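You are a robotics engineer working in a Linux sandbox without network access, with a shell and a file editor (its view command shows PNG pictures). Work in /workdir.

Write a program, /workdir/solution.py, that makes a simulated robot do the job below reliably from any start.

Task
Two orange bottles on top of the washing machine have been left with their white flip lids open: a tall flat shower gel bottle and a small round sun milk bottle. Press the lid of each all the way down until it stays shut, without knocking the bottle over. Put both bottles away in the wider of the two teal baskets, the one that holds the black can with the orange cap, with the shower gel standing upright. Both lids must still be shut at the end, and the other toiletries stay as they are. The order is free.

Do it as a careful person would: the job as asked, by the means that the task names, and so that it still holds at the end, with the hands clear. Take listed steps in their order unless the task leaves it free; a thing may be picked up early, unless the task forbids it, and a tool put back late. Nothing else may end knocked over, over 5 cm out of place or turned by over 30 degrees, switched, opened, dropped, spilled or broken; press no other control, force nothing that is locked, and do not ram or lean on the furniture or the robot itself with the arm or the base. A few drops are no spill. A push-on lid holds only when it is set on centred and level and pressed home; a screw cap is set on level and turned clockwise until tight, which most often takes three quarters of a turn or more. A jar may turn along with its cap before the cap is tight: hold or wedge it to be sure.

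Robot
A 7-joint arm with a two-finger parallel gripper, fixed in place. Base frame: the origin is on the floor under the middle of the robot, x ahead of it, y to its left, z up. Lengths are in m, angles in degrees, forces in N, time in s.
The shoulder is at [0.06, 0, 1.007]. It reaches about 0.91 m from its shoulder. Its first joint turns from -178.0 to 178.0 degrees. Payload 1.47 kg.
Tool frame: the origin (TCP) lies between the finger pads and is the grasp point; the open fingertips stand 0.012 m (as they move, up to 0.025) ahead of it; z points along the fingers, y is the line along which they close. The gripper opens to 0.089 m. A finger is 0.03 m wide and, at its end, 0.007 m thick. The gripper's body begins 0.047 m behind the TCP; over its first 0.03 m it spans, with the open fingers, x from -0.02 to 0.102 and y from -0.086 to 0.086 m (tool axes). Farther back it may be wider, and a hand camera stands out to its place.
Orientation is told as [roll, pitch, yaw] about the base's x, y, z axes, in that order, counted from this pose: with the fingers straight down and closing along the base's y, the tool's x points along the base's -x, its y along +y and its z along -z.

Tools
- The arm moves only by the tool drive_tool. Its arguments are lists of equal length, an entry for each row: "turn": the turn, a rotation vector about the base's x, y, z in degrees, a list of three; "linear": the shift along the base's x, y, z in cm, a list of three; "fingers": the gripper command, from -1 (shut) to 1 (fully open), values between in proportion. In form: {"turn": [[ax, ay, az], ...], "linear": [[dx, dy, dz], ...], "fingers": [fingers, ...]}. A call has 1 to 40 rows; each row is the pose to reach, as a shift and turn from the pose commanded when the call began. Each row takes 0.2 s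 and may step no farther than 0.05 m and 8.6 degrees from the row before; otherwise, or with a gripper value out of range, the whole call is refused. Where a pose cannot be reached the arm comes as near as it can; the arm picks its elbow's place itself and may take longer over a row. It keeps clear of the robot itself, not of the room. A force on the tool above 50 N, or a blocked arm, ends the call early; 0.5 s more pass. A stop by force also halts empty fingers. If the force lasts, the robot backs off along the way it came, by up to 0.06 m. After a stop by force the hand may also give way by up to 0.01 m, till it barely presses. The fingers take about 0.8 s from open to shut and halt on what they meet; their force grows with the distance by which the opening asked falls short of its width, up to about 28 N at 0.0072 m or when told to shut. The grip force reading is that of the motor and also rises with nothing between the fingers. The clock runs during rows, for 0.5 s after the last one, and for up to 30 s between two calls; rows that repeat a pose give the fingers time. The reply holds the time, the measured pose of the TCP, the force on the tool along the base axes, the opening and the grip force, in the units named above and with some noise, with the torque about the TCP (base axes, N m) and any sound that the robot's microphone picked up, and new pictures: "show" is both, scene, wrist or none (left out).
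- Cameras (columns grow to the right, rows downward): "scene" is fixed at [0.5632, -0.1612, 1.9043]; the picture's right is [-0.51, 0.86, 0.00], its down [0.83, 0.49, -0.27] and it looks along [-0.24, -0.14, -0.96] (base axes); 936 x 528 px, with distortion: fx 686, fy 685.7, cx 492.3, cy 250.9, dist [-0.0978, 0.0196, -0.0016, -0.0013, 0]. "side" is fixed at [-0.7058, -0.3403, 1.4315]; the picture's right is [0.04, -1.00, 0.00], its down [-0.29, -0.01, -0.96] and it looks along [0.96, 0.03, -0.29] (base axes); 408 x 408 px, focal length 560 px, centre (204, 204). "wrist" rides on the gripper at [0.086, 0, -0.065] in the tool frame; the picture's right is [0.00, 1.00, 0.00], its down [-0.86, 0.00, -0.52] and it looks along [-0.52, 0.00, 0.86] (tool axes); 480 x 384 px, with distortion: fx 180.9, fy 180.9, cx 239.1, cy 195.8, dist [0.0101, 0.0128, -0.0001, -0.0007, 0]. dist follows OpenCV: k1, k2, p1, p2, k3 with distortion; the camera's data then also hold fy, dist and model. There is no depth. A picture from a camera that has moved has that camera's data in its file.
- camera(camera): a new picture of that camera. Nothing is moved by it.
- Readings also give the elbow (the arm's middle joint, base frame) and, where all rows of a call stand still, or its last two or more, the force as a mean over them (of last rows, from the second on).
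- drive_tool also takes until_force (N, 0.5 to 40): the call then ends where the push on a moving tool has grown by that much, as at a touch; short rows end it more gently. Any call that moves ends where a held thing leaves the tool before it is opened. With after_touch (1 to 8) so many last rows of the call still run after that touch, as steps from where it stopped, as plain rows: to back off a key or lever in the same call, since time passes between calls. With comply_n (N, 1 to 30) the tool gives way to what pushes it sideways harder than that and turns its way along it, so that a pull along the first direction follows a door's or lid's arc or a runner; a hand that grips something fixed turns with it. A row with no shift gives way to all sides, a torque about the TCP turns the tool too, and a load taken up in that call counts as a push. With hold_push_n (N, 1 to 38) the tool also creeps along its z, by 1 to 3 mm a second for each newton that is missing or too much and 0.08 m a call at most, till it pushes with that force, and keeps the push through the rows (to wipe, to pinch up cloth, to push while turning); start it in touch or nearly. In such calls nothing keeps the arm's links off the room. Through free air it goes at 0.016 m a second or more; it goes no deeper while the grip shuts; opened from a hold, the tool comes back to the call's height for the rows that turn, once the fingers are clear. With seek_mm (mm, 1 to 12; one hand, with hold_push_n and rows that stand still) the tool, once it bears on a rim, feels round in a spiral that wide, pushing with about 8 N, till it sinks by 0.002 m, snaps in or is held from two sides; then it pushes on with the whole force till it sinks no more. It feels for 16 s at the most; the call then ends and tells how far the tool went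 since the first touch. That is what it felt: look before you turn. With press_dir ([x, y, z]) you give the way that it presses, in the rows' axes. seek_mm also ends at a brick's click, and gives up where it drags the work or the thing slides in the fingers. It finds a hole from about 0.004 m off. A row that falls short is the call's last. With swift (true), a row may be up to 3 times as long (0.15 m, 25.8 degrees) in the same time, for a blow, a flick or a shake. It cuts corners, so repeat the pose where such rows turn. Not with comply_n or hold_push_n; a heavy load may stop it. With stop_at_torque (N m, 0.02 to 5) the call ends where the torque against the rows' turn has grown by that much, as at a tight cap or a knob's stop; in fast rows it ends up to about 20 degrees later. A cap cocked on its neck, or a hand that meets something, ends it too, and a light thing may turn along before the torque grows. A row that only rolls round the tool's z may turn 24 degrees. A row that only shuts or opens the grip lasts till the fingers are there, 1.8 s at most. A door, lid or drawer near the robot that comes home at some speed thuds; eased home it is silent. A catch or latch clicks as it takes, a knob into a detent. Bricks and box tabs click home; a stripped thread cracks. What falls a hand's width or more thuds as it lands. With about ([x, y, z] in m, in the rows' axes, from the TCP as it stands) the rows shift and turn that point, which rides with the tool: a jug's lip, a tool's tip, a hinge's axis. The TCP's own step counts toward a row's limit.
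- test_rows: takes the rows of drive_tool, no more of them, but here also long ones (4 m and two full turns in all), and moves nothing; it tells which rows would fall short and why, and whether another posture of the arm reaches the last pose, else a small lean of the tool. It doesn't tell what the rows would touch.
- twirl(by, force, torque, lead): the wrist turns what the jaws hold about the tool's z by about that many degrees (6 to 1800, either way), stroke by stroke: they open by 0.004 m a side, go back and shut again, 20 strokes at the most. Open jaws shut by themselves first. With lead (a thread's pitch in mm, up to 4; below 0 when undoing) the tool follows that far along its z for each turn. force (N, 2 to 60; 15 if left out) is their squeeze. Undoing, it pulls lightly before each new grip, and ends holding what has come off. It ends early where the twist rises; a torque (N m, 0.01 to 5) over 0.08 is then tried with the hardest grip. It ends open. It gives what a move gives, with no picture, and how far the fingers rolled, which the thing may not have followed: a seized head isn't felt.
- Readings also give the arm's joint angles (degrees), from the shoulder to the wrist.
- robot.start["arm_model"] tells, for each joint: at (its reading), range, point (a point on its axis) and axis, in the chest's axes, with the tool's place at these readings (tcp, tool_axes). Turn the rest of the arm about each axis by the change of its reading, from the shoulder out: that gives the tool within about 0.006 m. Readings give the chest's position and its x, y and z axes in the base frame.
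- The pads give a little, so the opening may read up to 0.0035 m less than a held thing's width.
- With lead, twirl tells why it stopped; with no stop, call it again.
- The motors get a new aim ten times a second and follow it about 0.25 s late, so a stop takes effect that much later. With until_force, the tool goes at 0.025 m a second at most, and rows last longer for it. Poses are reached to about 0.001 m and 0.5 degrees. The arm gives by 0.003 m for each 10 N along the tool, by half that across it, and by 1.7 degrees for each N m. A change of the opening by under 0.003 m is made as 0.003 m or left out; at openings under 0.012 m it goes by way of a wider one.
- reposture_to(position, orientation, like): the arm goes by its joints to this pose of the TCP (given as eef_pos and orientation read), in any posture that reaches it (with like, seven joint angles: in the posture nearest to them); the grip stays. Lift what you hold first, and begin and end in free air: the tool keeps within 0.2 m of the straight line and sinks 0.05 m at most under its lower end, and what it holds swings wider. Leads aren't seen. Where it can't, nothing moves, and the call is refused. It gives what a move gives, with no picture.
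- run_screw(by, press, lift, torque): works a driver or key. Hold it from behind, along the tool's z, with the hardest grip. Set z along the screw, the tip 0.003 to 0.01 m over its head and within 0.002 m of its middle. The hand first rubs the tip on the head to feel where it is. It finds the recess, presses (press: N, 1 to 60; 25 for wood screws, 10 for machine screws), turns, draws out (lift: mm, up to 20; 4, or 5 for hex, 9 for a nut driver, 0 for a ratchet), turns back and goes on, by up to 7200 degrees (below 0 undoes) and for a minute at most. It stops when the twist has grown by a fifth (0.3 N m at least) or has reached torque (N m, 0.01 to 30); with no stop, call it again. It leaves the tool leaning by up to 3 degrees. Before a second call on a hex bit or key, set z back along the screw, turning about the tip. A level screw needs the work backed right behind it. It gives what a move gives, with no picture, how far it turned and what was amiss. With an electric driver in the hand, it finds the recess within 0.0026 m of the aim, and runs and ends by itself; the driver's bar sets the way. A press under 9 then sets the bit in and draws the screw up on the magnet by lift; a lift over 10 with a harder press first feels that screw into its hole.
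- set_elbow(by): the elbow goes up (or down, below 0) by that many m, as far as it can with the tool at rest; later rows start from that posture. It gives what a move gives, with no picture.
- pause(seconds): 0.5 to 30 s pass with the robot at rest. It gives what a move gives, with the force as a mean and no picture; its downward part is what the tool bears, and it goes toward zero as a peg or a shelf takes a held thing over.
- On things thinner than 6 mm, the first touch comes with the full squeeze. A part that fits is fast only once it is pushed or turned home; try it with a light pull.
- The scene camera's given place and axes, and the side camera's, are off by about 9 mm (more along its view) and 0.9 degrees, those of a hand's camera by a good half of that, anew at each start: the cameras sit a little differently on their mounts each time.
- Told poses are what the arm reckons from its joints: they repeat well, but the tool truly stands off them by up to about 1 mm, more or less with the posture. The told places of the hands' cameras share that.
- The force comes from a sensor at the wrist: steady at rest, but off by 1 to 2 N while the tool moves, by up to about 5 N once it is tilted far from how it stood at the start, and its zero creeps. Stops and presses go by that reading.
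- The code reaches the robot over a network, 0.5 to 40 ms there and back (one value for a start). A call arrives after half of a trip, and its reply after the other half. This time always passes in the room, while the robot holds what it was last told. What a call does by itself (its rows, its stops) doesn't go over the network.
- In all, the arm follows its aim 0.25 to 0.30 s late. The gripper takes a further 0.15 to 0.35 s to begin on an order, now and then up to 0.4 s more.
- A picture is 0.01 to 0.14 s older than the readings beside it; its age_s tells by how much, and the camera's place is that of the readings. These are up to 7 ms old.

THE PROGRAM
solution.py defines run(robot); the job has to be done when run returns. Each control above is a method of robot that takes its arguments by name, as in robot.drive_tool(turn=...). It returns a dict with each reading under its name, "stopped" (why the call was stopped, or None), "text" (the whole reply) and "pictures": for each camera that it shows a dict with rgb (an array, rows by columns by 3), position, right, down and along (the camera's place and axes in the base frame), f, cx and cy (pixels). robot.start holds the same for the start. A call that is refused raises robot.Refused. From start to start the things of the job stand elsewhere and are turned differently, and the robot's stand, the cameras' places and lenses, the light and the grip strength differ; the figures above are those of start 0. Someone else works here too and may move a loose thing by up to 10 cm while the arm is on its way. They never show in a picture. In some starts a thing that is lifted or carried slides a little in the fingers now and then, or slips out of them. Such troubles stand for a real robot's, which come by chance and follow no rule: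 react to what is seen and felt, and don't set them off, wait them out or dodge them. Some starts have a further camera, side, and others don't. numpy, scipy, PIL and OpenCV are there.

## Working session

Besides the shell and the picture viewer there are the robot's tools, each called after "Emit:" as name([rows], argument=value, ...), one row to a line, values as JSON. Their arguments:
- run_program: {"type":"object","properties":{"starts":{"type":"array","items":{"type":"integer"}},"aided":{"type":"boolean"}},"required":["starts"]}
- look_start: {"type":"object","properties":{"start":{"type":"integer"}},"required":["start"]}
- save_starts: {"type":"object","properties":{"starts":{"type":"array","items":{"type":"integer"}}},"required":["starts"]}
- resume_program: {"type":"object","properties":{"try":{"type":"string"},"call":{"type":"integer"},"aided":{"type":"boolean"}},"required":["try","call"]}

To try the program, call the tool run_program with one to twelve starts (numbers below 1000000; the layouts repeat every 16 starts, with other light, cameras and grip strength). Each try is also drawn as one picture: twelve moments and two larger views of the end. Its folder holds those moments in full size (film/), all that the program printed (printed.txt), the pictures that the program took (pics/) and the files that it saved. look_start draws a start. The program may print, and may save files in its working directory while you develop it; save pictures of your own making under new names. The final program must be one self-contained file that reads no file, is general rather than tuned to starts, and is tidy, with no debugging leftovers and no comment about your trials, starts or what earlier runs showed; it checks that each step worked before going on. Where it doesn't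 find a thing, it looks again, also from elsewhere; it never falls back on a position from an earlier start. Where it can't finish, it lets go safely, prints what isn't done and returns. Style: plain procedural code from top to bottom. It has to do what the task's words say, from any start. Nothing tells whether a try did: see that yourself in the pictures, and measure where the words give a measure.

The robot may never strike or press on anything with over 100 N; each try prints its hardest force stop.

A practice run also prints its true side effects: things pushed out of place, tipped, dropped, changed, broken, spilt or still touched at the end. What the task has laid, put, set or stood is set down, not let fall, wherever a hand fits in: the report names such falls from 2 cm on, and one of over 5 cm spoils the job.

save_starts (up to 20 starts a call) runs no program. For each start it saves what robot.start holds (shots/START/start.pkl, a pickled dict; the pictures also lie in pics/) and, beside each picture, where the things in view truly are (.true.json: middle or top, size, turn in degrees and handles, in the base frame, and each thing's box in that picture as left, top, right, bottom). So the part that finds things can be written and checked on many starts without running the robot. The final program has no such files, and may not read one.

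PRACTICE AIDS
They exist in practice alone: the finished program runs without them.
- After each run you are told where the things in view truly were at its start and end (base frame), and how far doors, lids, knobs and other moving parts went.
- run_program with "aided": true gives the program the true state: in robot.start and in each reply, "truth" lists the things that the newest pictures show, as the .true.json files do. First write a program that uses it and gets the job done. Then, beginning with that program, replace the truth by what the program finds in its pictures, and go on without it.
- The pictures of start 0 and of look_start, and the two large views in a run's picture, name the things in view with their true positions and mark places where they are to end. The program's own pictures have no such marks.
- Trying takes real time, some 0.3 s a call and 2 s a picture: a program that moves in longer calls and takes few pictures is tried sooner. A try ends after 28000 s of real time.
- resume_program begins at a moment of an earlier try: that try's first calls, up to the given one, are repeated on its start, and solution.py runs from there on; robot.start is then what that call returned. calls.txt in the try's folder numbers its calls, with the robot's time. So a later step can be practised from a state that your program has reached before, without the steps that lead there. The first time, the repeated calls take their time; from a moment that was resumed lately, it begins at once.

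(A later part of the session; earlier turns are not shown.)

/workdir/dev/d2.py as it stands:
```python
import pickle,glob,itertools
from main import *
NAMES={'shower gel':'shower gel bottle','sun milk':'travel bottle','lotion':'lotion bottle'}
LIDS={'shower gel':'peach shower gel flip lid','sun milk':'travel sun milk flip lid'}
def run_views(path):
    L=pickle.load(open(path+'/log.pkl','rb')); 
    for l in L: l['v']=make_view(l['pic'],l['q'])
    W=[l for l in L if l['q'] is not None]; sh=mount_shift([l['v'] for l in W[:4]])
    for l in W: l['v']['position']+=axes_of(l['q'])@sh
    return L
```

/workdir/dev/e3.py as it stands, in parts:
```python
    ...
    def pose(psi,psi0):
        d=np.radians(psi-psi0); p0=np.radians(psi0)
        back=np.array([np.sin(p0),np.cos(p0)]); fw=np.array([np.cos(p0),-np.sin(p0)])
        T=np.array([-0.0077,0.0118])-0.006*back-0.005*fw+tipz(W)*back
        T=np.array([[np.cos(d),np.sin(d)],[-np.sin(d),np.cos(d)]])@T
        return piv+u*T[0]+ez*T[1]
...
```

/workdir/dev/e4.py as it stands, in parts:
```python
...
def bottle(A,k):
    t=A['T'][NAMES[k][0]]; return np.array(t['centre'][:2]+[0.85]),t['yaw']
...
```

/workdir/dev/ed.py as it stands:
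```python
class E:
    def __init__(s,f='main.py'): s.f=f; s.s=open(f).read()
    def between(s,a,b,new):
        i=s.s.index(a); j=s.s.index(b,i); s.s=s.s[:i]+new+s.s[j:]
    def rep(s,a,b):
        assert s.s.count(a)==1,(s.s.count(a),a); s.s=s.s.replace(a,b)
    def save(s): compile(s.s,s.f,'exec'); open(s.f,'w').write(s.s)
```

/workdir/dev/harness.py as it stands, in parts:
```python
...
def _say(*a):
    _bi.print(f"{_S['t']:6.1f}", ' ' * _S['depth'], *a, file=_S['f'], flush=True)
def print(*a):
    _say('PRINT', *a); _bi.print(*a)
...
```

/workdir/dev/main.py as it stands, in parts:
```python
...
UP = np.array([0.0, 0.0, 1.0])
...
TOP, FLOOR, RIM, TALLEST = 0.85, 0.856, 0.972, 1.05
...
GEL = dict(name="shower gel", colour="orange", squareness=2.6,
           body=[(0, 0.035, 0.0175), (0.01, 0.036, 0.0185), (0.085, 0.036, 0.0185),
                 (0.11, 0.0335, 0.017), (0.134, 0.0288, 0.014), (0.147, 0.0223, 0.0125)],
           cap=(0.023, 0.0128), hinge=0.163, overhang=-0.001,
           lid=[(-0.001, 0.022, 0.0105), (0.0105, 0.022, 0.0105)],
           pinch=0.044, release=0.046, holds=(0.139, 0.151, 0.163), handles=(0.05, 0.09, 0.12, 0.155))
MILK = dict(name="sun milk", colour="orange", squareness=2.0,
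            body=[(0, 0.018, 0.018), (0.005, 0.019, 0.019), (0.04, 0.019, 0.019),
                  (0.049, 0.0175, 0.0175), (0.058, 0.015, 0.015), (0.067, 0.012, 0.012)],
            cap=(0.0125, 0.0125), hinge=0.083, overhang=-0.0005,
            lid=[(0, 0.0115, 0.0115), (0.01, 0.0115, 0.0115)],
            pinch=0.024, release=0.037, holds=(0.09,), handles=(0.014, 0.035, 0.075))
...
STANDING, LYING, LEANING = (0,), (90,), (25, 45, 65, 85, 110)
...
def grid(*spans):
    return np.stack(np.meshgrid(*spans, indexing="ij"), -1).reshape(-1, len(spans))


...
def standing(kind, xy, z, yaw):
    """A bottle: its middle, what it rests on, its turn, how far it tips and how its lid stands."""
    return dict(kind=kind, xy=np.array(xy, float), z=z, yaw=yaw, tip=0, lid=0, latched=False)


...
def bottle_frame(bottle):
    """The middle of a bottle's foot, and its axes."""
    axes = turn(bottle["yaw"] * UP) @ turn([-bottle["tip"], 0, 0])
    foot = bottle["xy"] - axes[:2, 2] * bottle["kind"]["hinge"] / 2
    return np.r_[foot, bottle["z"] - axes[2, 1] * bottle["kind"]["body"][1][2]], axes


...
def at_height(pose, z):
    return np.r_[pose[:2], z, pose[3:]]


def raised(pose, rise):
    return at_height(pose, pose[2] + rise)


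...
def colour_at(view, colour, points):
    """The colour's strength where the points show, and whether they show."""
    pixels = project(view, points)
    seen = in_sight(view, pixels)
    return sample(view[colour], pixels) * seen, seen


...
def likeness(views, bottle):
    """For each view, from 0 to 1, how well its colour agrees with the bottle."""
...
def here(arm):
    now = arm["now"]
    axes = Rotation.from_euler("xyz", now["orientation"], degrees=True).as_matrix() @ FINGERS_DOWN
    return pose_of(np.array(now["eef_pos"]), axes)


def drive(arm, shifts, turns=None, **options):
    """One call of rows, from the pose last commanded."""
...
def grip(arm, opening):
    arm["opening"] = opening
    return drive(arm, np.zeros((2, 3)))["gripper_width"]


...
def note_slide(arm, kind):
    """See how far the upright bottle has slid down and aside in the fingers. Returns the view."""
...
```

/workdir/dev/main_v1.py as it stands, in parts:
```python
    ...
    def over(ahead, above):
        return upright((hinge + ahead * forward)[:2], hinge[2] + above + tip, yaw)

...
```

Emit:
run_program(starts=[5,15], aided=true)

```text
start 5: the program crashed; ended at 181 s after 124 calls; force stops 0; side effects: none; picture: runs/012_start5/film.png
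truly, at the start (base frame, m): peach shower gel flip lid middle [0.318, -0.497, 1.024], turned to 100.0 degrees (shut 0.0, open 150.0); travel sun milk flip lid middle [0.399, -0.589, 0.944], turned to 100.0 degrees (shut 0.0, open 150.0); shower gel bottle middle [0.32, -0.478, 0.931], turned 174.0 degrees; big teal basket top [0.558, -0.225, 0.856], turned -176.0 degrees; travel bottle middle [0.411, -0.605, 0.891], turned 37.0 degrees; rose body lotion pump middle [0.395, -0.37, 1.037], slid to -0.0 (shut 0.0, open 0.012); mascara cap middle [0.468, -0.204, 0.949], turned -177.0 degrees; mascara cap middle [0.487, -0.271, 0.949], turned -175.0 degrees; cedar shower gel flip lid middle [0.586, -0.301, 1.025], turned to -0.0 degrees (shut 0.0, open 150.0); mascara tube middle [0.468, -0.204, 0.896], turned -177.0 degrees; clay mask tube middle [0.51, -0.192, 0.918], turned 180.0 degrees; mascara tube middle [0.487, -0.271, 0.896], turned -175.0 degrees; lotion bottle middle [0.401, -0.372, 0.929], turned -110.0 degrees; hair wax jar lid middle [0.532, -0.246, 0.899], turned 117.0 degrees; toner bottle cap middle [0.646, -0.177, 0.975], turned 121.0 degrees; face scrub tube middle [0.513, -0.311, 0.918], turned -176.0 degrees
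truly, at the end (base frame, m): peach shower gel flip lid middle [0.577, -0.189, 1.025], turned to -0.0 degrees (shut 0.0, open 150.0); travel sun milk flip lid middle [0.399, -0.589, 0.944], turned to 100.0 degrees (shut 0.0, open 150.0); shower gel bottle middle [0.577, -0.189, 0.937], turned -90.0 degrees; big teal basket top [0.558, -0.225, 0.856], turned -176.0 degrees; travel bottle middle [0.411, -0.605, 0.891], turned 37.0 degrees; toner bottle cap middle [0.565, -0.503, 0.975], turned 162.0 degrees; rose body lotion pump middle [0.395, -0.37, 1.037], slid to -0.0 (shut 0.0, open 0.012); cotton bud box middle [0.596, -0.567, 0.921], turned -179.0 degrees; toner bottle middle [0.565, -0.503, 0.919], turned 162.0 degrees; mascara cap middle [0.604, -0.514, 0.949], turned -169.0 degrees; volume conditioner flip lid middle [0.676, -0.574, 1.03], turned to -0.0 degrees (shut 0.0, open 150.0); lotion bottle middle [0.401, -0.372, 0.929], turned -110.0 degrees; cedar shower gel flip lid middle [0.658, -0.493, 1.025], turned to -0.0 degrees (shut 0.0, open 150.0); mascara tube middle [0.604, -0.514, 0.896], turned -169.0 degrees; storage basket middle [0.633, -0.525, 0.92], turned -174.0 degrees; conditioner bottle middle [0.676, -0.574, 0.939], turned -179.0 degrees
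truly, parts that move: peach shower gel flip lid turns from 0 (shut) to 150 (open) degrees: 100 at the start, -0 to 100 on the way, -0 at the end; travel sun milk flip lid turns from 0 (shut) to 150 (open) degrees: 100 at the start, 100 to 100 on the way, 100 at the end; rose body lotion pump slides from 0 (shut) to 12 (open) mm: -0 at the start, -0 to -0 on the way, -0 at the end; cedar shower gel flip lid turns from 0 (shut) to 150 (open) degrees: -0 at the start, -0 to -0 on the way, -0 at the end; programme dial turns from 0 (shut) to 315 (open) degrees: 0 at the start, 0 to 0 on the way, 0 at the end; cedar shower gel flip lid turns from 0 (shut) to 150 (open) degrees: -0 at the start, -0 to -0 on the way, -0 at the end; cedar shower gel flip lid turns from 0 (shut) to 150 (open) degrees: -0 at the start, -0 to -0 on the way, -0 at the end; volume conditioner flip lid turns from 0 (shut) to 150 (open) degrees: -0 at the start, -0 to -0 on the way, -0 at the end
Traceback (most recent call last):
  File "solution.py", line 1312, in run
    try: _run(_Robot(robot))
         ~~~~^^^^^^^^^^^^^^^
  File "solution.py", line 1217, in run
    done = {kind["name"]: tidy_bottle(arm, scene, kind) for kind in (GEL, MILK)}
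                          ~~~~~~~~~~~^^^^^^^^^^^^^^^^^^
  File "solution.py", line 1254, in g
    try: r = f(*a, **k)
             ~^^^^^^^^^
  File "solution.py", line 1202, in tidy_bottle
    rearrange(arm, scene, bottle)
    ~~~~~~~~~^^^^^^^^^^^^^^^^^^^^
  File "solution.py", line 1254, in g
    try: r = f(*a, **k)
             ~^^^^^^^^^
  File "solution.py", line 1156, in rearrange
    grasp, end, width, way = plan_rearranging(scene, bottle)
                             ~~~~~~~~~~~~~~~~^^^^^^^^^^^^^^^
  File "solution.py", line 1254, in g
    try: r = f(*a, **k)
             ~^^^^^^^^^
  File "solution.py", line 1135, in plan_rearranging
    for tip, yaw in grid(STANDING + LYING * (bottle["tip"] > 0), range(0, 360, 30)):
                                    ~~~~~~^~~~~~~~~~~~~~~~~~~~~
TypeError: can't multiply sequence by non-int of type 'numpy.bool'

start 15: the program ran to its end; ended at 360 s after 240 calls; force stops 0; side effects: none; picture: runs/012_start15/film.png
truly, at the start (base frame, m): peach shower gel flip lid middle [0.348, -0.458, 1.024], turned to 100.0 degrees (shut 0.0, open 150.0); travel sun milk flip lid middle [0.358, -0.553, 0.944], turned to 100.0 degrees (shut 0.0, open 150.0); shower gel bottle middle [0.331, -0.448, 0.931], turned -121.0 degrees; big teal basket top [0.52, -0.169, 0.856], turned -176.0 degrees; travel bottle middle [0.352, -0.534, 0.891], turned -162.0 degrees; rose body lotion pump middle [0.357, -0.314, 1.037], slid to -0.0 (shut 0.0, open 0.012); lotion bottle middle [0.363, -0.316, 0.929], turned -110.0 degrees
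truly, at the end (base frame, m): peach shower gel flip lid middle [0.541, -0.123, 1.025], turned to -0.0 degrees (shut 0.0, open 150.0); travel sun milk flip lid middle [0.447, -0.095, 0.945], turned to -0.0 degrees (shut 0.0, open 150.0); shower gel bottle middle [0.542, -0.123, 0.937], turned -75.0 degrees; big teal basket top [0.52, -0.169, 0.856], turned -176.0 degrees; travel bottle middle [0.448, -0.095, 0.897], turned -153.0 degrees; cedar shower gel flip lid middle [0.548, -0.245, 1.025], turned to -0.0 degrees (shut 0.0, open 150.0); toner bottle cap middle [0.608, -0.121, 0.975], turned 121.0 degrees; deodorant can cap middle [0.616, -0.242, 0.992], turned 160.0 degrees; mascara cap middle [0.43, -0.148, 0.949], turned -177.0 degrees; mascara cap middle [0.449, -0.215, 0.949], turned -175.0 degrees; toothpaste tube middle [0.56, -0.196, 0.931], turned -170.0 degrees; toner bottle middle [0.608, -0.121, 0.919], turned 121.0 degrees; shower gel bottle middle [0.548, -0.246, 0.937], turned -179.0 degrees; clay mask tube middle [0.472, -0.136, 0.918], turned 180.0 degrees; storage basket middle [0.52, -0.169, 0.912], turned -176.0 degrees; hair wax jar lid middle [0.494, -0.19, 0.899], turned 117.0 degrees
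truly, parts that move: peach shower gel flip lid turns from 0 (shut) to 150 (open) degrees: 100 at the start, -0 to 100 on the way, -0 at the end; travel sun milk flip lid turns from 0 (shut) to 150 (open) degrees: 100 at the start, -0 to 100 on the way, -0 at the end; rose body lotion pump slides from 0 (shut) to 12 (open) mm: -0 at the start, -0 to -0 on the way, -0 at the end; cedar shower gel flip lid turns from 0 (shut) to 150 (open) degrees: -0 at the start, -0 to -0 on the way, -0 at the end; cedar shower gel flip lid turns from 0 (shut) to 150 (open) degrees: -0 at the start, -0 to -0 on the way, -0 at the end; cedar shower gel flip lid turns from 0 (shut) to 150 (open) degrees: -0 at the start, -0 to -0 on the way, -0 at the end; volume conditioner flip lid turns from 0 (shut) to 150 (open) degrees: -0 at the start, -0 to -0 on the way, -0 at the end; extra rinse button slides from 0 (shut) to 3 (open) mm: -0 at the start, -0 to -0 on the way, -0 at the end
Trouble with the shower gel: it slid too far in the fingers.
```

```bash
cd /workdir/runs; cat > ../dev/show.sh <<'EOF'
#!/bin/bash
# show.sh RUN [from time]
awk -v t=${2:-0} '$1+0>=t || $1+0==0' /workdir/runs/$1/out.txt | grep -v -E "recognise|< shut_lid|< put_away|< let_go|press_home|plan_spot|tidy_bottle" | sed -E 's/shower gel bottle|peach shower gel flip|shower gel/gel/; s/travel sun milk flip|travel bottle|sun milk/milk/; s/ +/ /g; s/\.0,/,/g' | cut -c1-170
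EOF
chmod +x ../dev/show.sh; ../dev/show.sh 012_start5 130; echo; ../dev/show.sh 012_start15 220; grep SHORT 012_*/out.txt | cut -c1-400
```

```text
 133.8 < feel_lid 0.0122 
 181.1 < find_bottle <milk [ 0.4111 -0.6039] yaw 36 lid 100 tip 0 z 0.85 like 0.84 ERR [0.1 1.1] yaw -1 tilt 0> 
 181.1 ! plan_rearranging TypeError("can't multiply sequence by non-int of type 'numpy.bool'")
 181.1 ! rearrange TypeError("can't multiply sequence by non-int of type 'numpy.bool'")
 181.1 Traceback (most recent call last):
 File "solution.py", line 1312, in run
 try: _run(_Robot(robot))
 ~~~~^^^^^^^^^^^^^^^
 File "solution.py", line 1217, in run
 ~~~~~~~~~~~^^^^^^^^^^^^^^^^^^
 File "solution.py", line 1254, in g
 try: r = f(*a, **k)
 ~^^^^^^^^^
 rearrange(arm, scene, bottle)
 ~~~~~~~~~^^^^^^^^^^^^^^^^^^^^
 File "solution.py", line 1254, in g
 try: r = f(*a, **k)
 ~^^^^^^^^^
 File "solution.py", line 1156, in rearrange
 grasp, end, width, way = plan_rearranging(scene, bottle)
 ~~~~~~~~~~~~~~~~^^^^^^^^^^^^^^^
 File "solution.py", line 1254, in g
 try: r = f(*a, **k)
 ~^^^^^^^^^
 File "solution.py", line 1135, in plan_rearranging
 for tip, yaw in grid(STANDING + LYING * (bottle["tip"] > 0), range(0, 360, 30)):
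 ~~~~~~^~~~~~~~~~~~~~~~~~~~~
TypeError: can't multiply sequence by non-int of type 'numpy.bool'

 181.1 END joints [ 96.7 46. 40.8 125.4 40.7 111.9 146.5]

 244.0 < find_bottle <milk [ 0.3523 -0.5348] yaw 198 lid 100 tip 0 z 0.85 like 0.85 ERR [ 0.3 -0.8] yaw 0 tilt 0> 
 263.1 TRUTH lid milk lid 49.6
 273.7 TRUTH lid milk lid 8.6
 275.9 < feel_lid 0.0151 
 286.5 TRUTH lid milk lid -0.0
 286.5 call drive_tool ['heard: click'] [0.3554, -0.5325, 0.9695] [-3.6, 5.3, 33.9] 0.0
 290.1 < feel_lid 0.0122 
 305.0 way [(353, -536, 965), (373, -482, 1051), (393, -429, 1102), (413, -376, 1102), (424, -321, 1102), (430, -265, 1103), (436, -209, 1108), (442, -152, 1103), (448, -
 318.6 took 0.0241 0.0237
 321.5 TRUTH moved milk [0.354, -0.535, 0.891] -> [0.385, -0.446, 1.044] -167.0 1
 321.5 slide 0.0 0.0 true [-0.001 -0. -0.001] w 0.0237
 326.5 TRUTH moved milk [0.385, -0.446, 1.044] -> [0.447, -0.095, 1.054] -153.0 1
 326.5 slide 0.0 0.0 true [-0. -0.001 0. ] w 0.0237
 329.1 TRUTH moved milk [0.447, -0.096, 1.054] -> [0.448, -0.095, 0.922] -153.0 1
 331.1 TRUTH moved milk [0.448, -0.095, 0.922] -> [0.448, -0.095, 0.897] -153.0 1
 331.1 < set_down -0.0002 
 343.1 < feel_lid 0.0121 
 360.2 END joints [ 89.1 44. 119.8 133.2 71.1 111.1 148.5]
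```

```bash
cd /workdir/dev; python - <<'EOF'
from ed import E
e=E()
e.rep('''grid(STANDING + LYING * (bottle["tip"] > 0), range(0, 360, 30))''','''grid(STANDING + LYING if bottle["tip"] else STANDING, range(0, 360, 30))''')
e.save()
EOF
cat > drops.py <<'EOF'

# ======== test only: the hand is opened during a carry, to practise the recovery
_move = move
def move(arm, *targets, **k):
    load = arm['load']
    if load and _tb.extract_stack()[-2].name == 'put_away':
        name = 'gel' if load['about'] > 0.12 else 'milk'
        rng = _S.setdefault('rng', np.random.default_rng(int(abs(sum(arm['robot'].start['joint angles'])) * 10) + SEED))
        if DROPS[name] > 0:
            at = load.setdefault('drop', int(rng.integers(*SPAN)))
            spot = load['way'][at][:2]
            hit = [i for i, q in enumerate(targets) if np.allclose(q[:2], spot)]
            if hit:
                DROPS[name] -= 1
                _move(arm, *targets[:hit[0] + 1], **k)
                _say('DROP', name, at, here(arm)[:3].round(3))
                arm['opening'] = arm['now']['gripper_width'] + 0.012
                d = (load['way'][min(at + 1, 24)] - load['way'][at])[:3] * [1, 1, 0]
                drive(arm, np.outer([0.5, 1, 1.5, 2], d)); drive(arm, np.outer([0.02, 0.04], UP)); grip(arm, 0)
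                raise RuntimeError('it slipped out of the fingers')
    return _move(arm, *targets, **k)
EOF
(cat main.py harness.py drops.py; echo "DROPS=dict(gel=0,milk=2); SPAN=(3,11); SEED=0") > ../solution.py
```

```text
(no output)
```

Emit:
run_program(starts=[5,18], aided=true)

```text
start 5: the program ran to its end; ended at 734 s after 383 calls; force stops 0; side effects: travel on the floor; picture: runs/013_start5/film.png
truly, at the start (base frame, m): peach shower gel flip lid middle [0.318, -0.497, 1.024], turned to 100.0 degrees (shut 0.0, open 150.0); travel sun milk flip lid middle [0.399, -0.589, 0.944], turned to 100.0 degrees (shut 0.0, open 150.0); shower gel bottle middle [0.32, -0.478, 0.931], turned 174.0 degrees; big teal basket top [0.558, -0.225, 0.856], turned -176.0 degrees; travel bottle middle [0.411, -0.605, 0.891], turned 37.0 degrees; rose body lotion pump middle [0.395, -0.37, 1.037], slid to -0.0 (shut 0.0, open 0.012); mascara cap middle [0.468, -0.204, 0.949], turned -177.0 degrees; mascara cap middle [0.487, -0.271, 0.949], turned -175.0 degrees; cedar shower gel flip lid middle [0.586, -0.301, 1.025], turned to -0.0 degrees (shut 0.0, open 150.0); mascara tube middle [0.468, -0.204, 0.896], turned -177.0 degrees; clay mask tube middle [0.51, -0.192, 0.918], turned 180.0 degrees; mascara tube middle [0.487, -0.271, 0.896], turned -175.0 degrees; lotion bottle middle [0.401, -0.372, 0.929], turned -110.0 degrees; hair wax jar lid middle [0.532, -0.246, 0.899], turned 117.0 degrees; toner bottle cap middle [0.646, -0.177, 0.975], turned 121.0 degrees; face scrub tube middle [0.513, -0.311, 0.918], turned -176.0 degrees
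truly, at the end (base frame, m): peach shower gel flip lid middle [0.578, -0.184, 1.025], turned to -0.0 degrees (shut 0.0, open 150.0); travel sun milk flip lid middle [0.363, -1.153, 0.013], turned to 0.0 degrees (shut 0.0, open 150.0); shower gel bottle middle [0.579, -0.184, 0.937], turned -78.0 degrees; big teal basket top [0.558, -0.225, 0.856], turned -176.0 degrees; travel bottle middle [0.316, -1.158, 0.017], turned -82.0 degrees; cedar shower gel flip lid middle [0.586, -0.301, 1.025], turned to -0.0 degrees (shut 0.0, open 150.0); toner bottle cap middle [0.646, -0.177, 0.975], turned 121.0 degrees; deodorant can cap middle [0.654, -0.298, 0.992], turned 160.0 degrees; mascara cap middle [0.468, -0.204, 0.949], turned -177.0 degrees; mascara cap middle [0.487, -0.271, 0.949], turned -175.0 degrees; toothpaste tube middle [0.599, -0.252, 0.931], turned -170.0 degrees; shower gel bottle middle [0.586, -0.302, 0.937], turned -179.0 degrees; toner bottle middle [0.646, -0.177, 0.919], turned 121.0 degrees; clay mask tube middle [0.51, -0.192, 0.918], turned 180.0 degrees; storage basket middle [0.558, -0.225, 0.912], turned -176.0 degrees; hair wax jar lid middle [0.532, -0.246, 0.899], turned 117.0 degrees
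truly, parts that move: peach shower gel flip lid turns from 0 (shut) to 150 (open) degrees: 100 at the start, -0 to 100.1 on the way, -0 at the end; travel sun milk flip lid turns from 0 (shut) to 150 (open) degrees: 100 at the start, -0 to 100 on the way, 0 at the end; rose body lotion pump slides from 0 (shut) to 12 (open) mm: -0 at the start, -0 to -0 on the way, -0 at the end; cedar shower gel flip lid turns from 0 (shut) to 150 (open) degrees: -0 at the start, -0 to -0 on the way, -0 at the end; programme dial turns from 0 (shut) to 315 (open) degrees: 0 at the start, 0 to 0 on the way, 0 at the end; cedar shower gel flip lid turns from 0 (shut) to 150 (open) degrees: -0 at the start, -0 to -0 on the way, -0 at the end; cedar shower gel flip lid turns from 0 (shut) to 150 (open) degrees: -0 at the start, -0 to -0 on the way, -0 at the end; washer power button slides from 0 (shut) to 3 (open) mm: -0 at the start, -0 to -0 on the way, -0 at the end
Trouble with the sun milk: it slipped out of the fingers.
Trouble with the sun milk: it is where the hand cannot take it.
Trouble with the sun milk: it is where the hand cannot take it.
Trouble with the sun milk: it is where the hand cannot take it.
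Trouble with the sun milk: it is where the hand cannot take it.
Trouble with the sun milk: it is where the hand cannot take it.
Trouble with the sun milk: it is where the hand cannot take it.
Trouble with the sun milk: it is where the hand cannot take it.
Trouble with the sun milk: it is where the hand cannot take it.
Trouble with the sun milk: it is where the hand cannot take it.
Trouble with the sun milk: it is where the hand cannot take it.
Not done: the sun milk is not shut and put away.

start 18: the program ran to its end; ended at 408 s after 270 calls; force stops 0; side effects: none; picture: runs/013_start18/film.png
truly, at the start (base frame, m): peach shower gel flip lid middle [0.34, -0.407, 1.024], turned to 100.0 degrees (shut 0.0, open 150.0); travel sun milk flip lid middle [0.333, -0.515, 0.944], turned to 100.0 degrees (shut 0.0, open 150.0); shower gel bottle middle [0.36, -0.405, 0.931], turned 97.0 degrees; big teal basket top [0.586, -0.125, 0.856], turned -176.0 degrees; travel bottle middle [0.32, -0.5, 0.891], turned -139.0 degrees; rose body lotion pump middle [0.423, -0.27, 1.037], slid to -0.0 (shut 0.0, open 0.012)
truly, at the end (base frame, m): peach shower gel flip lid middle [0.605, -0.093, 1.025], turned to -0.0 degrees (shut 0.0, open 150.0); travel sun milk flip lid middle [0.511, -0.059, 0.945], turned to -0.0 degrees (shut 0.0, open 150.0); shower gel bottle middle [0.604, -0.093, 0.937], turned 95.0 degrees; big teal basket top [0.586, -0.125, 0.856], turned -176.0 degrees; travel bottle middle [0.511, -0.059, 0.897], turned -124.0 degrees; cedar shower gel flip lid middle [0.614, -0.201, 1.025], turned to -0.0 degrees (shut 0.0, open 150.0); toner bottle cap middle [0.674, -0.077, 0.975], turned 121.0 degrees; deodorant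 can cap middle [0.682, -0.198, 0.992], turned 160.0 degrees; mascara cap middle [0.496, -0.104, 0.949], turned -177.0 degrees; mascara cap middle [0.515, -0.171, 0.949], turned -175.0 degrees; toothpaste tube middle [0.626, -0.152, 0.931], turned -170.0 degrees; shower gel bottle middle [0.614, -0.202, 0.937], turned -179.0 degrees; clay mask tube middle [0.538, -0.092, 0.918], turned 180.0 degrees; toner bottle middle [0.674, -0.077, 0.919], turned 121.0 degrees; storage basket middle [0.586, -0.125, 0.912], turned -176.0 degrees; hair wax jar lid middle [0.56, -0.146, 0.899], turned 117.0 degrees
truly, parts that move: peach shower gel flip lid turns from 0 (shut) to 150 (open) degrees: 100 at the start, -0 to 102.3 on the way, -0 at the end; travel sun milk flip lid turns from 0 (shut) to 150 (open) degrees: 100 at the start, -0 to 100 on the way, -0 at the end; rose body lotion pump slides from 0 (shut) to 12 (open) mm: -0 at the start, -0 to -0 on the way, -0 at the end; cedar shower gel flip lid turns from 0 (shut) to 150 (open) degrees: -0 at the start, -0 to -0 on the way, -0 at the end; cedar shower gel flip lid turns from 0 (shut) to 150 (open) degrees: -0 at the start, -0 to -0 on the way, -0 at the end; cedar shower gel flip lid turns from 0 (shut) to 150 (open) degrees: -0 at the start, -0 to -0 on the way, -0 at the end; washer power button slides from 0 (shut) to 3 (open) mm: -0 at the start, -0 to -0 on the way, -0 at the end; extra rinse button slides from 0 (shut) to 3 (open) mm: -0 at the start, -0 to -0 on the way, -0 at the end
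Trouble with the sun milk: it slipped out of the fingers.
Trouble with the sun milk: it slipped out of the fingers.
```

```bash
cd /workdir/runs; ../dev/show.sh 013_start5 135; echo; ../dev/show.sh 013_start18 220
```

```text
 135.6 < feel_lid 0.0122 
 183.3 < find_bottle <milk [ 0.4111 -0.604 ] yaw 36 lid 100 tip 0 z 0.85 like 0.84 ERR [0.1 1. ] yaw -1 tilt 0> 
 183.3 < plan_rearranging ([0.411, -0.604, 0.943, 0, -0, 126.0] [0.36, -0.492, 0.943, 0, -0, 150.0] 0.0245 ([0.411, -0.604, 0.953, 0, 0, 126.0] [0.408, -0.598, 0.953, 0, 
 197.2 took 0.0245 0.0237
 201.9 TRUTH moved milk [0.411, -0.605, 0.891] -> [0.357, -0.491, 0.901] 60.0 4
 203.1 TRUTH moved milk [0.357, -0.491, 0.901] -> [0.357, -0.491, 0.917] 60.0 4
 205.0 TRUTH moved milk [0.357, -0.491, 0.917] -> [0.357, -0.491, 0.892] 60.0 3
 205.0 < set_down 0.0008 
 206.3 TRUTH moved milk [0.357, -0.491, 0.892] -> [0.355, -0.489, 0.891] 60.0 0
 207.7 < rearrange None 
 252.1 < find_bottle <milk [ 0.3551 -0.4886] yaw 60 lid 100 tip 0 z 0.85 like 0.83 ERR [0.1 0.4] yaw 0 tilt 0> 
 276.4 TRUTH lid milk lid 46.1
 285.7 TRUTH lid milk lid 8.6
 287.7 < feel_lid 0.0152 
 293.4 TRUTH lid milk lid 2.2
 296.9 call drive_tool ['heard: click'] [0.3597, -0.492, 0.9696] [-1.8, 4.4, 28.7] 0.0
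 300.4 < feel_lid 0.0124 
 316.1 way [(354, -488, 960), (350, -440, 1027), (345, -391, 1088), (340, -343, 1088), (366, -303, 1088), (395, -264, 1090), (425, -226, 1103), (454, -187, 1108), (484, -
 325.5 took 0.0241 0.0283
 328.6 TRUTH moved milk [0.353, -0.49, 0.892] -> [0.346, -0.407, 1.039] 59.0 2
 328.6 DROP milk 5 [ 0.347 -0.407 1.088]
 330.0 TRUTH moved milk [0.346, -0.407, 1.039] -> [0.159, -0.625, 0.253] 49.0 51
 330.0 call drive_tool ['heard: thud'] [0.3435, -0.3746, 1.0875] [-0.1, -0.2, 0.5] 0.04
 330.9 TRUTH moved milk [0.159, -0.625, 0.253] -> [0.323, -1.078, 0.017] -133.0 96
 330.9 call drive_tool ['heard: thud, thud'] [0.3429, -0.3743, 1.127] [0.2, -0.8, 0.3] 0.04
 332.7 TRUTH moved milk [0.323, -1.078, 0.017] -> [0.317, -1.163, 0.017] -82.0 96
 332.7 PRINT Trouble with the milk: it slipped out of the fingers.
 334.0 TRUTH moved milk [0.317, -1.163, 0.017] -> [0.316, -1.158, 0.017] -82.0 96
 445.3 < find_bottle <milk [ 0.6485 -0.2984] yaw 106 lid 0 tip 105 z 0.9863292932774227 like 0.77 ERR [332.5 859.6] yaw -172 tilt 96> cpu 39
 445.3 PRINT Trouble with the milk: it is where the hand cannot take it.
 479.3 < find_bottle <milk [ 0.6576 -0.2958] yaw 283 lid 0 tip 68 z 0.9513419413300286 like 0.78 ERR [341.6 862.2] yaw 5 tilt 96> cpu 10
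 479.3 PRINT Trouble with the milk: it is where the hand cannot take it.
 510.3 < find_bottle <milk [ 0.6576 -0.2959] yaw 283 lid 0 tip 69 z 0.9510489757488686 like 0.78 ERR [341.6 862.1] yaw 5 tilt 96> cpu 10
 510.3 PRINT Trouble with the milk: it is where the hand cannot take it.
 537.0 < find_bottle <milk [ 0.6556 -0.2962] yaw 285 lid 0 tip 77 z 0.9686419504914702 like 0.77 ERR [339.6 861.8] yaw 7 tilt 96> cpu 11
 537.0 PRINT Trouble with the milk: it is where the hand cannot take it.
 569.8 < find_bottle <milk [ 0.6488 -0.298 ] yaw 105 lid 0 tip 104 z 0.9869322313417863 like 0.77 ERR [332.8 860. ] yaw -173 tilt 96> cpu 11
 569.8 PRINT Trouble with the milk: it is where the hand cannot take it.
 601.0 < find_bottle <milk [ 0.6577 -0.2963] yaw 276 lid 0 tip 67 z 0.9505349032982352 like 0.78 ERR [341.7 861.7] yaw -2 tilt 96> cpu 9
 601.0 PRINT Trouble with the milk: it is where the hand cannot take it.
 626.2 < find_bottle <milk [ 0.6572 -0.2959] yaw 284 lid 0 tip 70 z 0.9523916674904457 like 0.78 ERR [341.2 862.1] yaw 6 tilt 96> cpu 10
 626.2 PRINT Trouble with the milk: it is where the hand cannot take it.
 652.6 < find_bottle <milk [ 0.6556 -0.2962] yaw 285 lid 0 tip 76 z 0.9680570597422844 like 0.78 ERR [339.6 861.8] yaw 7 tilt 96> cpu 11
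 652.6 PRINT Trouble with the milk: it is where the hand cannot take it.
 679.8 < find_bottle <milk [ 0.6554 -0.2962] yaw 285 lid 0 tip 76 z 0.9675109529207526 like 0.78 ERR [339.4 861.8] yaw 7 tilt 96> cpu 10
 679.8 PRINT Trouble with the milk: it is where the hand cannot take it.
 705.9 < find_bottle <milk [ 0.6487 -0.2982] yaw 104 lid 0 tip 104 z 0.9862658279866319 like 0.77 ERR [332.7 859.8] yaw -174 tilt 96> cpu 10
 705.9 PRINT Trouble with the milk: it is where the hand cannot take it.
 734.5 PRINT Not done: the milk is not shut and put away.
 734.5 END joints [ 96.7 61.5 60.7 127.6 48.8 111.9 152.3]

 220.5 < feel_lid 0.0149 
 227.4 TRUTH lid milk lid -0.0
 227.4 call drive_tool ['heard: click'] [0.3181, -0.501, 0.9697] [-1.8, 4.3, 21.6] 0.0
 231.0 < feel_lid 0.0119 
 245.0 way [(320, -502, 960), (329, -439, 960), (337, -376, 960), (346, -314, 1040), (354, -251, 1092), (389, -200, 1092), (430, -152, 1092), (471, -104, 1108), (512, -56
 254.9 took 0.0241 0.0272
 257.1 TRUTH moved milk [0.322, -0.502, 0.891] -> [0.332, -0.418, 0.911] -138.0 1
 257.1 DROP milk 4 [ 0.331 -0.418 0.96 ]
 258.5 TRUTH moved milk [0.332, -0.418, 0.911] -> [0.327, -0.39, 0.892] -156.0 4
 259.4 TRUTH moved milk [0.327, -0.39, 0.892] -> [0.323, -0.385, 0.891] -162.0 0
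 261.1 PRINT Trouble with the milk: it slipped out of the fingers.
 278.4 < find_bottle <milk [ 0.3222 -0.3846] yaw 222 lid 0 tip 0 z 0.85 like 0.78 ERR [-0.8 0.4] yaw 24 tilt 0> 
 285.9 < feel_lid 0.0120 
 298.7 way [(323, -384, 960), (335, -336, 960), (347, -288, 1092), (359, -241, 1092), (389, -202, 1092), (421, -165, 1092), (453, -127, 1098), (484, -90, 1103), (516, -52
 308.6 took 0.0241 0.0235
 311.5 TRUTH moved milk [0.322, -0.385, 0.891] -> [0.343, -0.304, 0.992] -161.0 1
 311.5 DROP milk 5 [ 0.343 -0.305 1.041]
 312.9 TRUTH moved milk [0.343, -0.304, 0.992] -> [0.342, -0.292, 0.891] -158.0 0
 312.9 call drive_tool ['heard: thud'] [0.3505, -0.2729, 1.0401] [0.4, 0.2, 0.4] 0.0357
 315.6 PRINT Trouble with the milk: it slipped out of the fingers.
 331.2 < find_bottle <milk [ 0.3415 -0.2908] yaw 222 lid 0 tip 0 z 0.85 like 0.78 ERR [-0.5 0.2] yaw 20 tilt 0> cpu 10
 347.0 < feel_lid 0.0121 
 359.5 way [(342, -290, 1027), (357, -253, 1092), (371, -216, 1092), (386, -179, 1092), (401, -142, 1092), (415, -106, 1092), (434, -74, 1092), (473, -67, 1093), (512, -6
 370.5 took 0.0241 0.0286
 372.9 TRUTH moved milk [0.343, -0.292, 0.891] -> [0.348, -0.279, 1.042] -157.0 1
 372.9 slide 0.0 0.0 true [-0. -0.001 0. ] w 0.0286
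 378.6 TRUTH moved milk [0.348, -0.279, 1.042] -> [0.514, -0.059, 1.053] -124.0 1
 378.6 slide 0.0 0.0 true [ 0. -0.002 0. ] w 0.0286
 381.1 TRUTH moved milk [0.514, -0.059, 1.053] -> [0.513, -0.061, 0.922] -124.0 2
 383.1 TRUTH moved milk [0.513, -0.061, 0.922] -> [0.513, -0.06, 0.898] -124.0 2
 383.1 < set_down 0.0011 
 387.3 close <milk [ 0.508 -0.0582] yaw 256 lid 0 tip 0 z 0.856 like 0.78 ERR [-3. 0.8] yaw 20 tilt 0> off [-4. 1.8]
 391.7 < feel_lid 0.0118 
 407.7 END joints [ 83.7 35.9 59. 135.2 45.7 115.4 152.8]
```

```bash
cd /workdir/dev; python - <<'EOF'
from ed import E
e=E()
e.rep('''            if allowed is top or likeness(before, bottle).mean() < 0.6 * bottle["likeness"]:
''','''            if allowed is top or not showed_before(before, bottle):
''')
e.rep('''def recognise(views''','''def showed_before(views, bottle):
    """Whether earlier views already had orange where this bottle seems to be."""
    foot, axes = bottle_frame(bottle)
    spine = foot + np.outer(np.linspace(0.15, 0.7, 8), bottle["kind"]["hinge"] * axes[:, 2])
    orange, seen = np.sum([colour_at(view, "orange", spine) for view in views], axis=(0, 2))
    return orange >= 0.4 * seen


def recognise(views''')
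e.rep('''    move(arm, at_height(pose, max(here(arm)[2], pose[2] + 0.025)), raised(pose, 0.025),
         step=0.025, about=about, tolerance=0.05)
''','''    over = at_height(pose, max(here(arm)[2], pose[2] + 0.005))
    move(arm, over, at_height(pose, min(over[2], pose[2] + 0.025)), step=0.03, about=about,
         tolerance=0.05)
''')
e.rep('''    yaws = bottle["yaw"] + np.arange(0, 360, 180 if kind is GEL else 15)
''','''    yaws = bottle["yaw"] + (np.array([0, 180]) if kind is GEL else np.r_[55:126:10, 235:306:10])
''')
e.between('''    climb = 1 + np.argmax''','''    if basket_moved''','''    # A tall bottle can slide far enough to catch on things, so it is looked at before it passes over.
    climb = 1 + np.argmax([pose[2] - hold > RIM for pose in way]) if kind is GEL else len(way)
    move(arm, raised(grasp, 0.008), raised(grasp, 0.018), *way[:climb], step=0.03, about=hold)
    if way[climb:]:
        note_slide(arm, kind)
        if arm["load"]["sag"] > 0.022:
            raise RuntimeError("it slid too far in the fingers")
        move(arm, *[raised(pose, arm["load"]["sag"]) for pose in way[climb:]], about=hold)
''')
e.save()
EOF
cat > c34.py <<'EOF'
from d2 import *
L=run_views('../runs/013_start5'); S=[l['v'] for l in L if 'survey_basket' in l['by']][-6:]
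for xy,yaw,tip,z in (([0.6485,-0.2984],106,105,0.986),([0.6576,-0.2958],283,68,0.951),([0.6556,-0.2962],285,77,.9686),([0.52,-0.16],90,80,0.9),([0.55,-0.2],0,60,0.92)):
    b=dict(standing(MILK,xy,z,yaw),tip=tip); foot, axes = bottle_frame(b)
    spine = foot + np.outer(np.linspace(0.15, 0.7, 8), b["kind"]["hinge"] * axes[:, 2])
    print(np.sum([colour_at(view, "orange", spine) for view in S], axis=(2)).round(1).T, showed_before(S,b))
EOF
python c34.py; (cat main.py harness.py drops.py; echo "DROPS=dict(gel=0,milk=3); SPAN=(11,24); SEED=0") > ../solution.py
```

```text
[[0. 1. 8. 0. 0. 0.]
 [0. 1. 8. 0. 0. 0.]] True
[[0. 1. 8. 1. 0. 0.]
 [0. 2. 8. 1. 0. 0.]] True
[[0.  1.9 7.  0.  0.  0. ]
 [0.  2.  8.  0.  0.  0. ]] True
[[0.  0.  0.3 0.9 0.  0. ]
 [8.  8.  8.  8.  8.  8. ]] False
[[3. 0. 0. 0. 0. 0.]
 [8. 8. 8. 8. 8. 0.]] False
```

Emit:
run_program(starts=[19,20,21], aided=true)

```text
start 19: the program ran to its end; ended at 720 s after 399 calls; force stops 0; side effects: mascara tipped; pink lotion was pushed out of place; travel was dropped, not set down; travel bottle was let fall 15 cm into its place; picture: runs/014_start19/film.png
truly, at the start (base frame, m): peach shower gel flip lid middle [0.336, -0.439, 1.024], turned to 100.0 degrees (shut 0.0, open 150.0); travel sun milk flip lid middle [0.317, -0.503, 0.944], turned to 100.0 degrees (shut 0.0, open 150.0); shower gel bottle middle [0.356, -0.44, 0.931], turned 87.0 degrees; travel bottle middle [0.323, -0.522, 0.891], turned 17.0 degrees; mascara cap middle [0.43, -0.145, 0.949], turned -177.0 degrees; cedar shower gel flip lid middle [0.548, -0.242, 1.025], turned to -0.0 degrees (shut 0.0, open 150.0); toner bottle cap middle [0.608, -0.118, 0.975], turned 121.0 degrees; mascara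 cap middle [0.449, -0.212, 0.949], turned -175.0 degrees; clay mask tube middle [0.472, -0.133, 0.918], turned 180.0 degrees; deodorant can cap middle [0.616, -0.239, 0.992], turned 160.0 degrees; rose body lotion pump middle [0.357, -0.311, 1.037], slid to -0.0 (shut 0.0, open 0.012); mascara tube middle [0.43, -0.145, 0.896], turned -177.0 degrees; hair wax jar lid middle [0.494, -0.187, 0.899], turned 117.0 degrees; storage basket middle [0.52, -0.166, 0.912], turned -176.0 degrees; toothpaste tube middle [0.561, -0.193, 0.931], turned -170.0 degrees; toner bottle middle [0.608, -0.118, 0.919], turned 121.0 degrees
truly, at the end (base frame, m): peach shower gel flip lid middle [0.415, -0.607, 0.867], turned to -0.0 degrees (shut 0.0, open 150.0); travel sun milk flip lid middle [0.432, -0.199, 0.945], turned to -0.0 degrees (shut 0.0, open 150.0); shower gel bottle middle [0.405, -0.52, 0.868], turned 6.0 degrees; travel bottle middle [0.432, -0.198, 0.897], turned 23.0 degrees; rose body lotion pump middle [0.37, -0.271, 1.037], slid to -0.0 (shut 0.0, open 0.012); cedar shower gel flip lid middle [0.548, -0.242, 1.025], turned to -0.0 degrees (shut 0.0, open 150.0); mascara cap middle [0.43, -0.145, 0.949], turned -177.0 degrees; deodorant can cap middle [0.616, -0.239, 0.992], turned 160.0 degrees; mascara cap middle [0.511, -0.263, 0.933], turned 152.0 degrees; lotion bottle middle [0.367, -0.276, 0.929], turned 145.0 degrees; face scrub tube middle [0.473, -0.255, 0.919], turned -179.0 degrees; shower gel bottle middle [0.548, -0.243, 0.937], turned -178.0 degrees; clay mask tube middle [0.472, -0.133, 0.918], turned 180.0 degrees; toner bottle cap middle [0.608, -0.118, 0.975], turned 121.0 degrees; hair wax jar lid middle [0.495, -0.187, 0.899], turned 117.0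 degrees; mascara tube middle [0.43, -0.145, 0.896], turned -177.0 degrees
truly, parts that move: peach shower gel flip lid turns from 0 (shut) to 150 (open) degrees: 100 at the start, -0 to 100.2 on the way, -0 at the end; travel sun milk flip lid turns from 0 (shut) to 150 (open) degrees: 100 at the start, 0 to 100.1 on the way, -0 at the end; cedar shower gel flip lid turns from 0 (shut) to 150 (open) degrees: -0 at the start, -0 to -0 on the way, -0 at the end; rose body lotion pump slides from 0 (shut) to 12 (open) mm: -0 at the start, -0 to -0 on the way, -0 at the end; cedar shower gel flip lid turns from 0 (shut) to 150 (open) degrees: -0 at the start, -0 to -0 on the way, -0 at the end; cedar shower gel flip lid turns from 0 (shut) to 150 (open) degrees: -0 at the start, -0 to -0 on the way, -0 at the end; volume conditioner flip lid turns from 0 (shut) to 150 (open) degrees: -0 at the start, -0 to -0 on the way, -0 at the end; programme dial turns from 0 (shut) to 315 (open) degrees: 0 at the start, 0 to 0 on the way, 0 at the end
Trouble with the shower gel: it slipped out of the fingers.
Trouble with the shower gel: it is where the hand cannot take it.
Trouble with the shower gel: it is where the hand cannot take it.
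Trouble with the shower gel: it is where the hand cannot take it.
Trouble with the shower gel: it is where the hand cannot take it.
Trouble with the shower gel: it is where the hand cannot take it.
Trouble with the shower gel: it is where the hand cannot take it.
Trouble with the shower gel: it is where the hand cannot take it.
Trouble with the shower gel: it is where the hand cannot take it.
Trouble with the shower gel: it is where the hand cannot take it.
Trouble with the shower gel: it is where the hand cannot take it.
Trouble with the shower gel: it is where the hand cannot take it.
Trouble with the sun milk: it slipped out of the fingers.
Trouble with the sun milk: there is no room for the hand above it.
Trouble with the sun milk: there is no room for the hand above it.
Trouble with the sun milk: there is no room for the hand above it.
Trouble with the sun milk: there is no room for the hand above it.
Trouble with the sun milk: there is no room for the hand above it.
Trouble with the sun milk: there is no room for the hand above it.
Trouble with the sun milk: there is no room for the hand above it.
Trouble with the sun milk: there is no room for the hand above it.
Trouble with the sun milk: there is no room for the hand above it.
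Trouble with the sun milk: there is no room for the hand above it.
Trouble with the sun milk: there is no room for the hand above it.
Not done: the shower gel is not shut and put away.
Not done: the sun milk is not shut and put away.

start 20: the program ran to its end; ended at 674 s after 457 calls; force stops 0; side effects: travel was dropped, not set down; travel bottle was let fall 15 cm into its place; picture: runs/014_start20/film.png
truly, at the start (base frame, m): peach shower gel flip lid middle [0.395, -0.364, 1.024], turned to 100.0 degrees (shut 0.0, open 150.0); travel sun milk flip lid middle [0.356, -0.52, 0.944], turned to 100.0 degrees (shut 0.0, open 150.0); shower gel bottle middle [0.376, -0.361, 0.931], turned -97.0 degrees; travel bottle middle [0.373, -0.51, 0.891], turned 121.0 degrees; rose body lotion pump middle [0.453, -0.32, 1.037], slid to -0.0 (shut 0.0, open 0.012); mascara cap middle [0.526, -0.154, 0.949], turned -177.0 degrees; mascara cap middle [0.545, -0.221, 0.949], turned -175.0 degrees; cedar shower gel flip lid middle [0.644, -0.251, 1.025], turned to -0.0 degrees (shut 0.0, open 150.0); lotion bottle middle [0.459, -0.322, 0.929], turned -110.0 degrees; clay mask tube middle [0.568, -0.142, 0.918], turned 180.0 degrees; mascara tube middle [0.545, -0.221, 0.896], turned -175.0 degrees; face scrub tube middle [0.571, -0.262, 0.918], turned -176.0 degrees; hair wax jar lid middle [0.59, -0.196, 0.899], turned 117.0 degrees
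truly, at the end (base frame, m): peach shower gel flip lid middle [0.634, -0.132, 1.025], turned to -0.0 degrees (shut 0.0, open 150.0); travel sun milk flip lid middle [0.547, -0.097, 0.945], turned to -0.0 degrees (shut 0.0, open 150.0); shower gel bottle middle [0.635, -0.133, 0.937], turned -142.0 degrees; big teal basket top [0.617, -0.175, 0.856], turned -176.0 degrees; travel bottle middle [0.547, -0.098, 0.897], turned 166.0 degrees; cedar shower gel flip lid middle [0.644, -0.252, 1.025], turned to -0.0 degrees (shut 0.0, open 150.0); toner bottle cap middle [0.705, -0.128, 0.975], turned 121.0 degrees; deodorant can cap middle [0.712, -0.249, 0.992], turned 160.0 degrees; mascara cap middle [0.527, -0.154, 0.949], turned -177.0 degrees; mascara cap middle [0.546, -0.221, 0.949], turned -175.0 degrees; toothpaste tube middle [0.657, -0.203, 0.931], turned -170.0 degrees; shower gel bottle middle [0.644, -0.252, 0.937], turned -179.0 degrees; clay mask tube middle [0.568, -0.143, 0.918], turned 180.0 degrees; toner bottle middle [0.705, -0.128, 0.919], turned 121.0 degrees; storage basket middle [0.617, -0.175, 0.912], turned -176.0 degrees; hair wax jar lid middle [0.591, -0.196, 0.899], turned 116.0 degrees
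truly, parts that move: peach shower gel flip lid turns from 0 (shut) to 150 (open) degrees: 100 at the start, -0 to 100 on the way, -0 at the end; travel sun milk flip lid turns from 0 (shut) to 150 (open) degrees: 100 at the start, -0 to 100 on the way, -0 at the end; rose body lotion pump slides from 0 (shut) to 12 (open) mm: -0 at the start, -0 to -0 on the way, -0 at the end; cedar shower gel flip lid turns from 0 (shut) to 150 (open) degrees: -0 at the start, -0 to -0 on the way, -0 at the end; programme dial turns from 0 (shut) to 315 (open) degrees: 0 at the start, 0 to 0 on the way, 0 at the end; washer power button slides from 0 (shut) to 3 (open) mm: -0 at the start, -0 to -0 on the way, -0 at the end; extra rinse button slides from 0 (shut) to 3 (open) mm: -0 at the start, -0 to -0 on the way, -0 at the end; washer start button slides from 0 (shut) to 3 (open) mm: -0 at the start, -0 to -0 on the way, -0 at the end
Trouble with the sun milk: it slipped out of the fingers.
Trouble with the sun milk: it is where the hand cannot take it.
Trouble with the sun milk: there is no room for the hand above it.
Trouble with the sun milk: there is no room for the hand above it.
Trouble with the sun milk: there is no room for the hand above it.
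Trouble with the sun milk: there is no room for the hand above it.
Trouble with the sun milk: there is no room for the hand above it.
Trouble with the sun milk: there is no room for the hand above it.
Trouble with the sun milk: there is no room for the hand above it.
Trouble with the sun milk: there is no room for the hand above it.
Trouble with the sun milk: there is no room for the hand above it.
Trouble with the sun milk: there is no room for the hand above it.
Not done: the sun milk is not shut and put away.

start 21: the program ran to its end; ended at 509 s after 338 calls; force stops 0; side effects: pink lotion was pushed out of place; travel was dropped, not set down; travel bottle was let fall 19 cm into its place; picture: runs/014_start21/film.png
truly, at the start (base frame, m): peach shower gel flip lid middle [0.318, -0.497, 1.024], turned to 100.0 degrees (shut 0.0, open 150.0); travel sun milk flip lid middle [0.399, -0.589, 0.944], turned to 100.0 degrees (shut 0.0, open 150.0); shower gel bottle middle [0.32, -0.478, 0.931], turned 174.0 degrees; big teal basket top [0.558, -0.225, 0.856], turned -176.0 degrees; travel bottle middle [0.411, -0.605, 0.891], turned 37.0 degrees; rose body lotion pump middle [0.395, -0.37, 1.037], slid to -0.0 (shut 0.0, open 0.012); mascara cap middle [0.468, -0.204, 0.949], turned -177.0 degrees; mascara cap middle [0.487, -0.271, 0.949], turned -175.0 degrees; lotion bottle middle [0.401, -0.372, 0.929], turned -110.0 degrees
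truly, at the end (base frame, m): peach shower gel flip lid middle [0.581, -0.177, 1.025], turned to -0.0 degrees (shut 0.0, open 150.0); travel sun milk flip lid middle [0.479, -0.162, 0.945], turned to -0.0 degrees (shut 0.0, open 150.0); shower gel bottle middle [0.581, -0.177, 0.937], turned -102.0 degrees; big teal basket top [0.558, -0.225, 0.856], turned -176.0 degrees; travel bottle middle [0.478, -0.162, 0.897], turned 143.0 degrees; cedar shower gel flip lid middle [0.586, -0.301, 1.025], turned to -0.0 degrees (shut 0.0, open 150.0); toner bottle cap middle [0.646, -0.177, 0.975], turned 121.0 degrees; deodorant can cap middle [0.654, -0.298, 0.992], turned 160.0 degrees; mascara cap middle [0.468, -0.204, 0.949], turned -177.0 degrees; mascara cap middle [0.487, -0.271, 0.949], turned -175.0 degrees; toothpaste tube middle [0.599, -0.252, 0.931], turned -170.0 degrees; toner bottle middle [0.646, -0.177, 0.919], turned 121.0 degrees; clay mask tube middle [0.51, -0.193, 0.918], turned -177.0 degrees; shower gel bottle middle [0.586, -0.302, 0.937], turned -179.0 degrees; storage basket middle [0.558, -0.225, 0.912], turned -176.0 degrees; hair wax jar lid middle [0.532, -0.246, 0.899], turned 117.0 degrees
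truly, parts that move: peach shower gel flip lid turns from 0 (shut) to 150 (open) degrees: 100 at the start, -0 to 100.2 on the way, -0 at the end; travel sun milk flip lid turns from 0 (shut) to 150 (open) degrees: 100 at the start, -0 to 100 on the way, -0 at the end; rose body lotion pump slides from 0 (shut) to 12 (open) mm: -0 at the start, -0 to -0 on the way, -0 at the end; cedar shower gel flip lid turns from 0 (shut) to 150 (open) degrees: -0 at the start, -0 to -0 on the way, -0 at the end; programme dial turns from 0 (shut) to 315 (open) degrees: 0 at the start, 0 to 0 on the way, 0 at the end; cedar shower gel flip lid turns from 0 (shut) to 150 (open) degrees: -0 at the start, -0 to -0 on the way, -0 at the end; cedar shower gel flip lid turns from 0 (shut) to 150 (open) degrees: -0 at the start, -0 to -0 on the way, -0 at the end; washer power button slides from 0 (shut) to 3 (open) mm: -0 at the start, -0 to -0 on the way, -0 at the end
Trouble with the sun milk: no free place for it shows in the basket.
Trouble with the sun milk: no free place for it shows in the basket.
Trouble with the sun milk: no free place for it shows in the basket.
Trouble with the sun milk: it slipped out of the fingers.
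```

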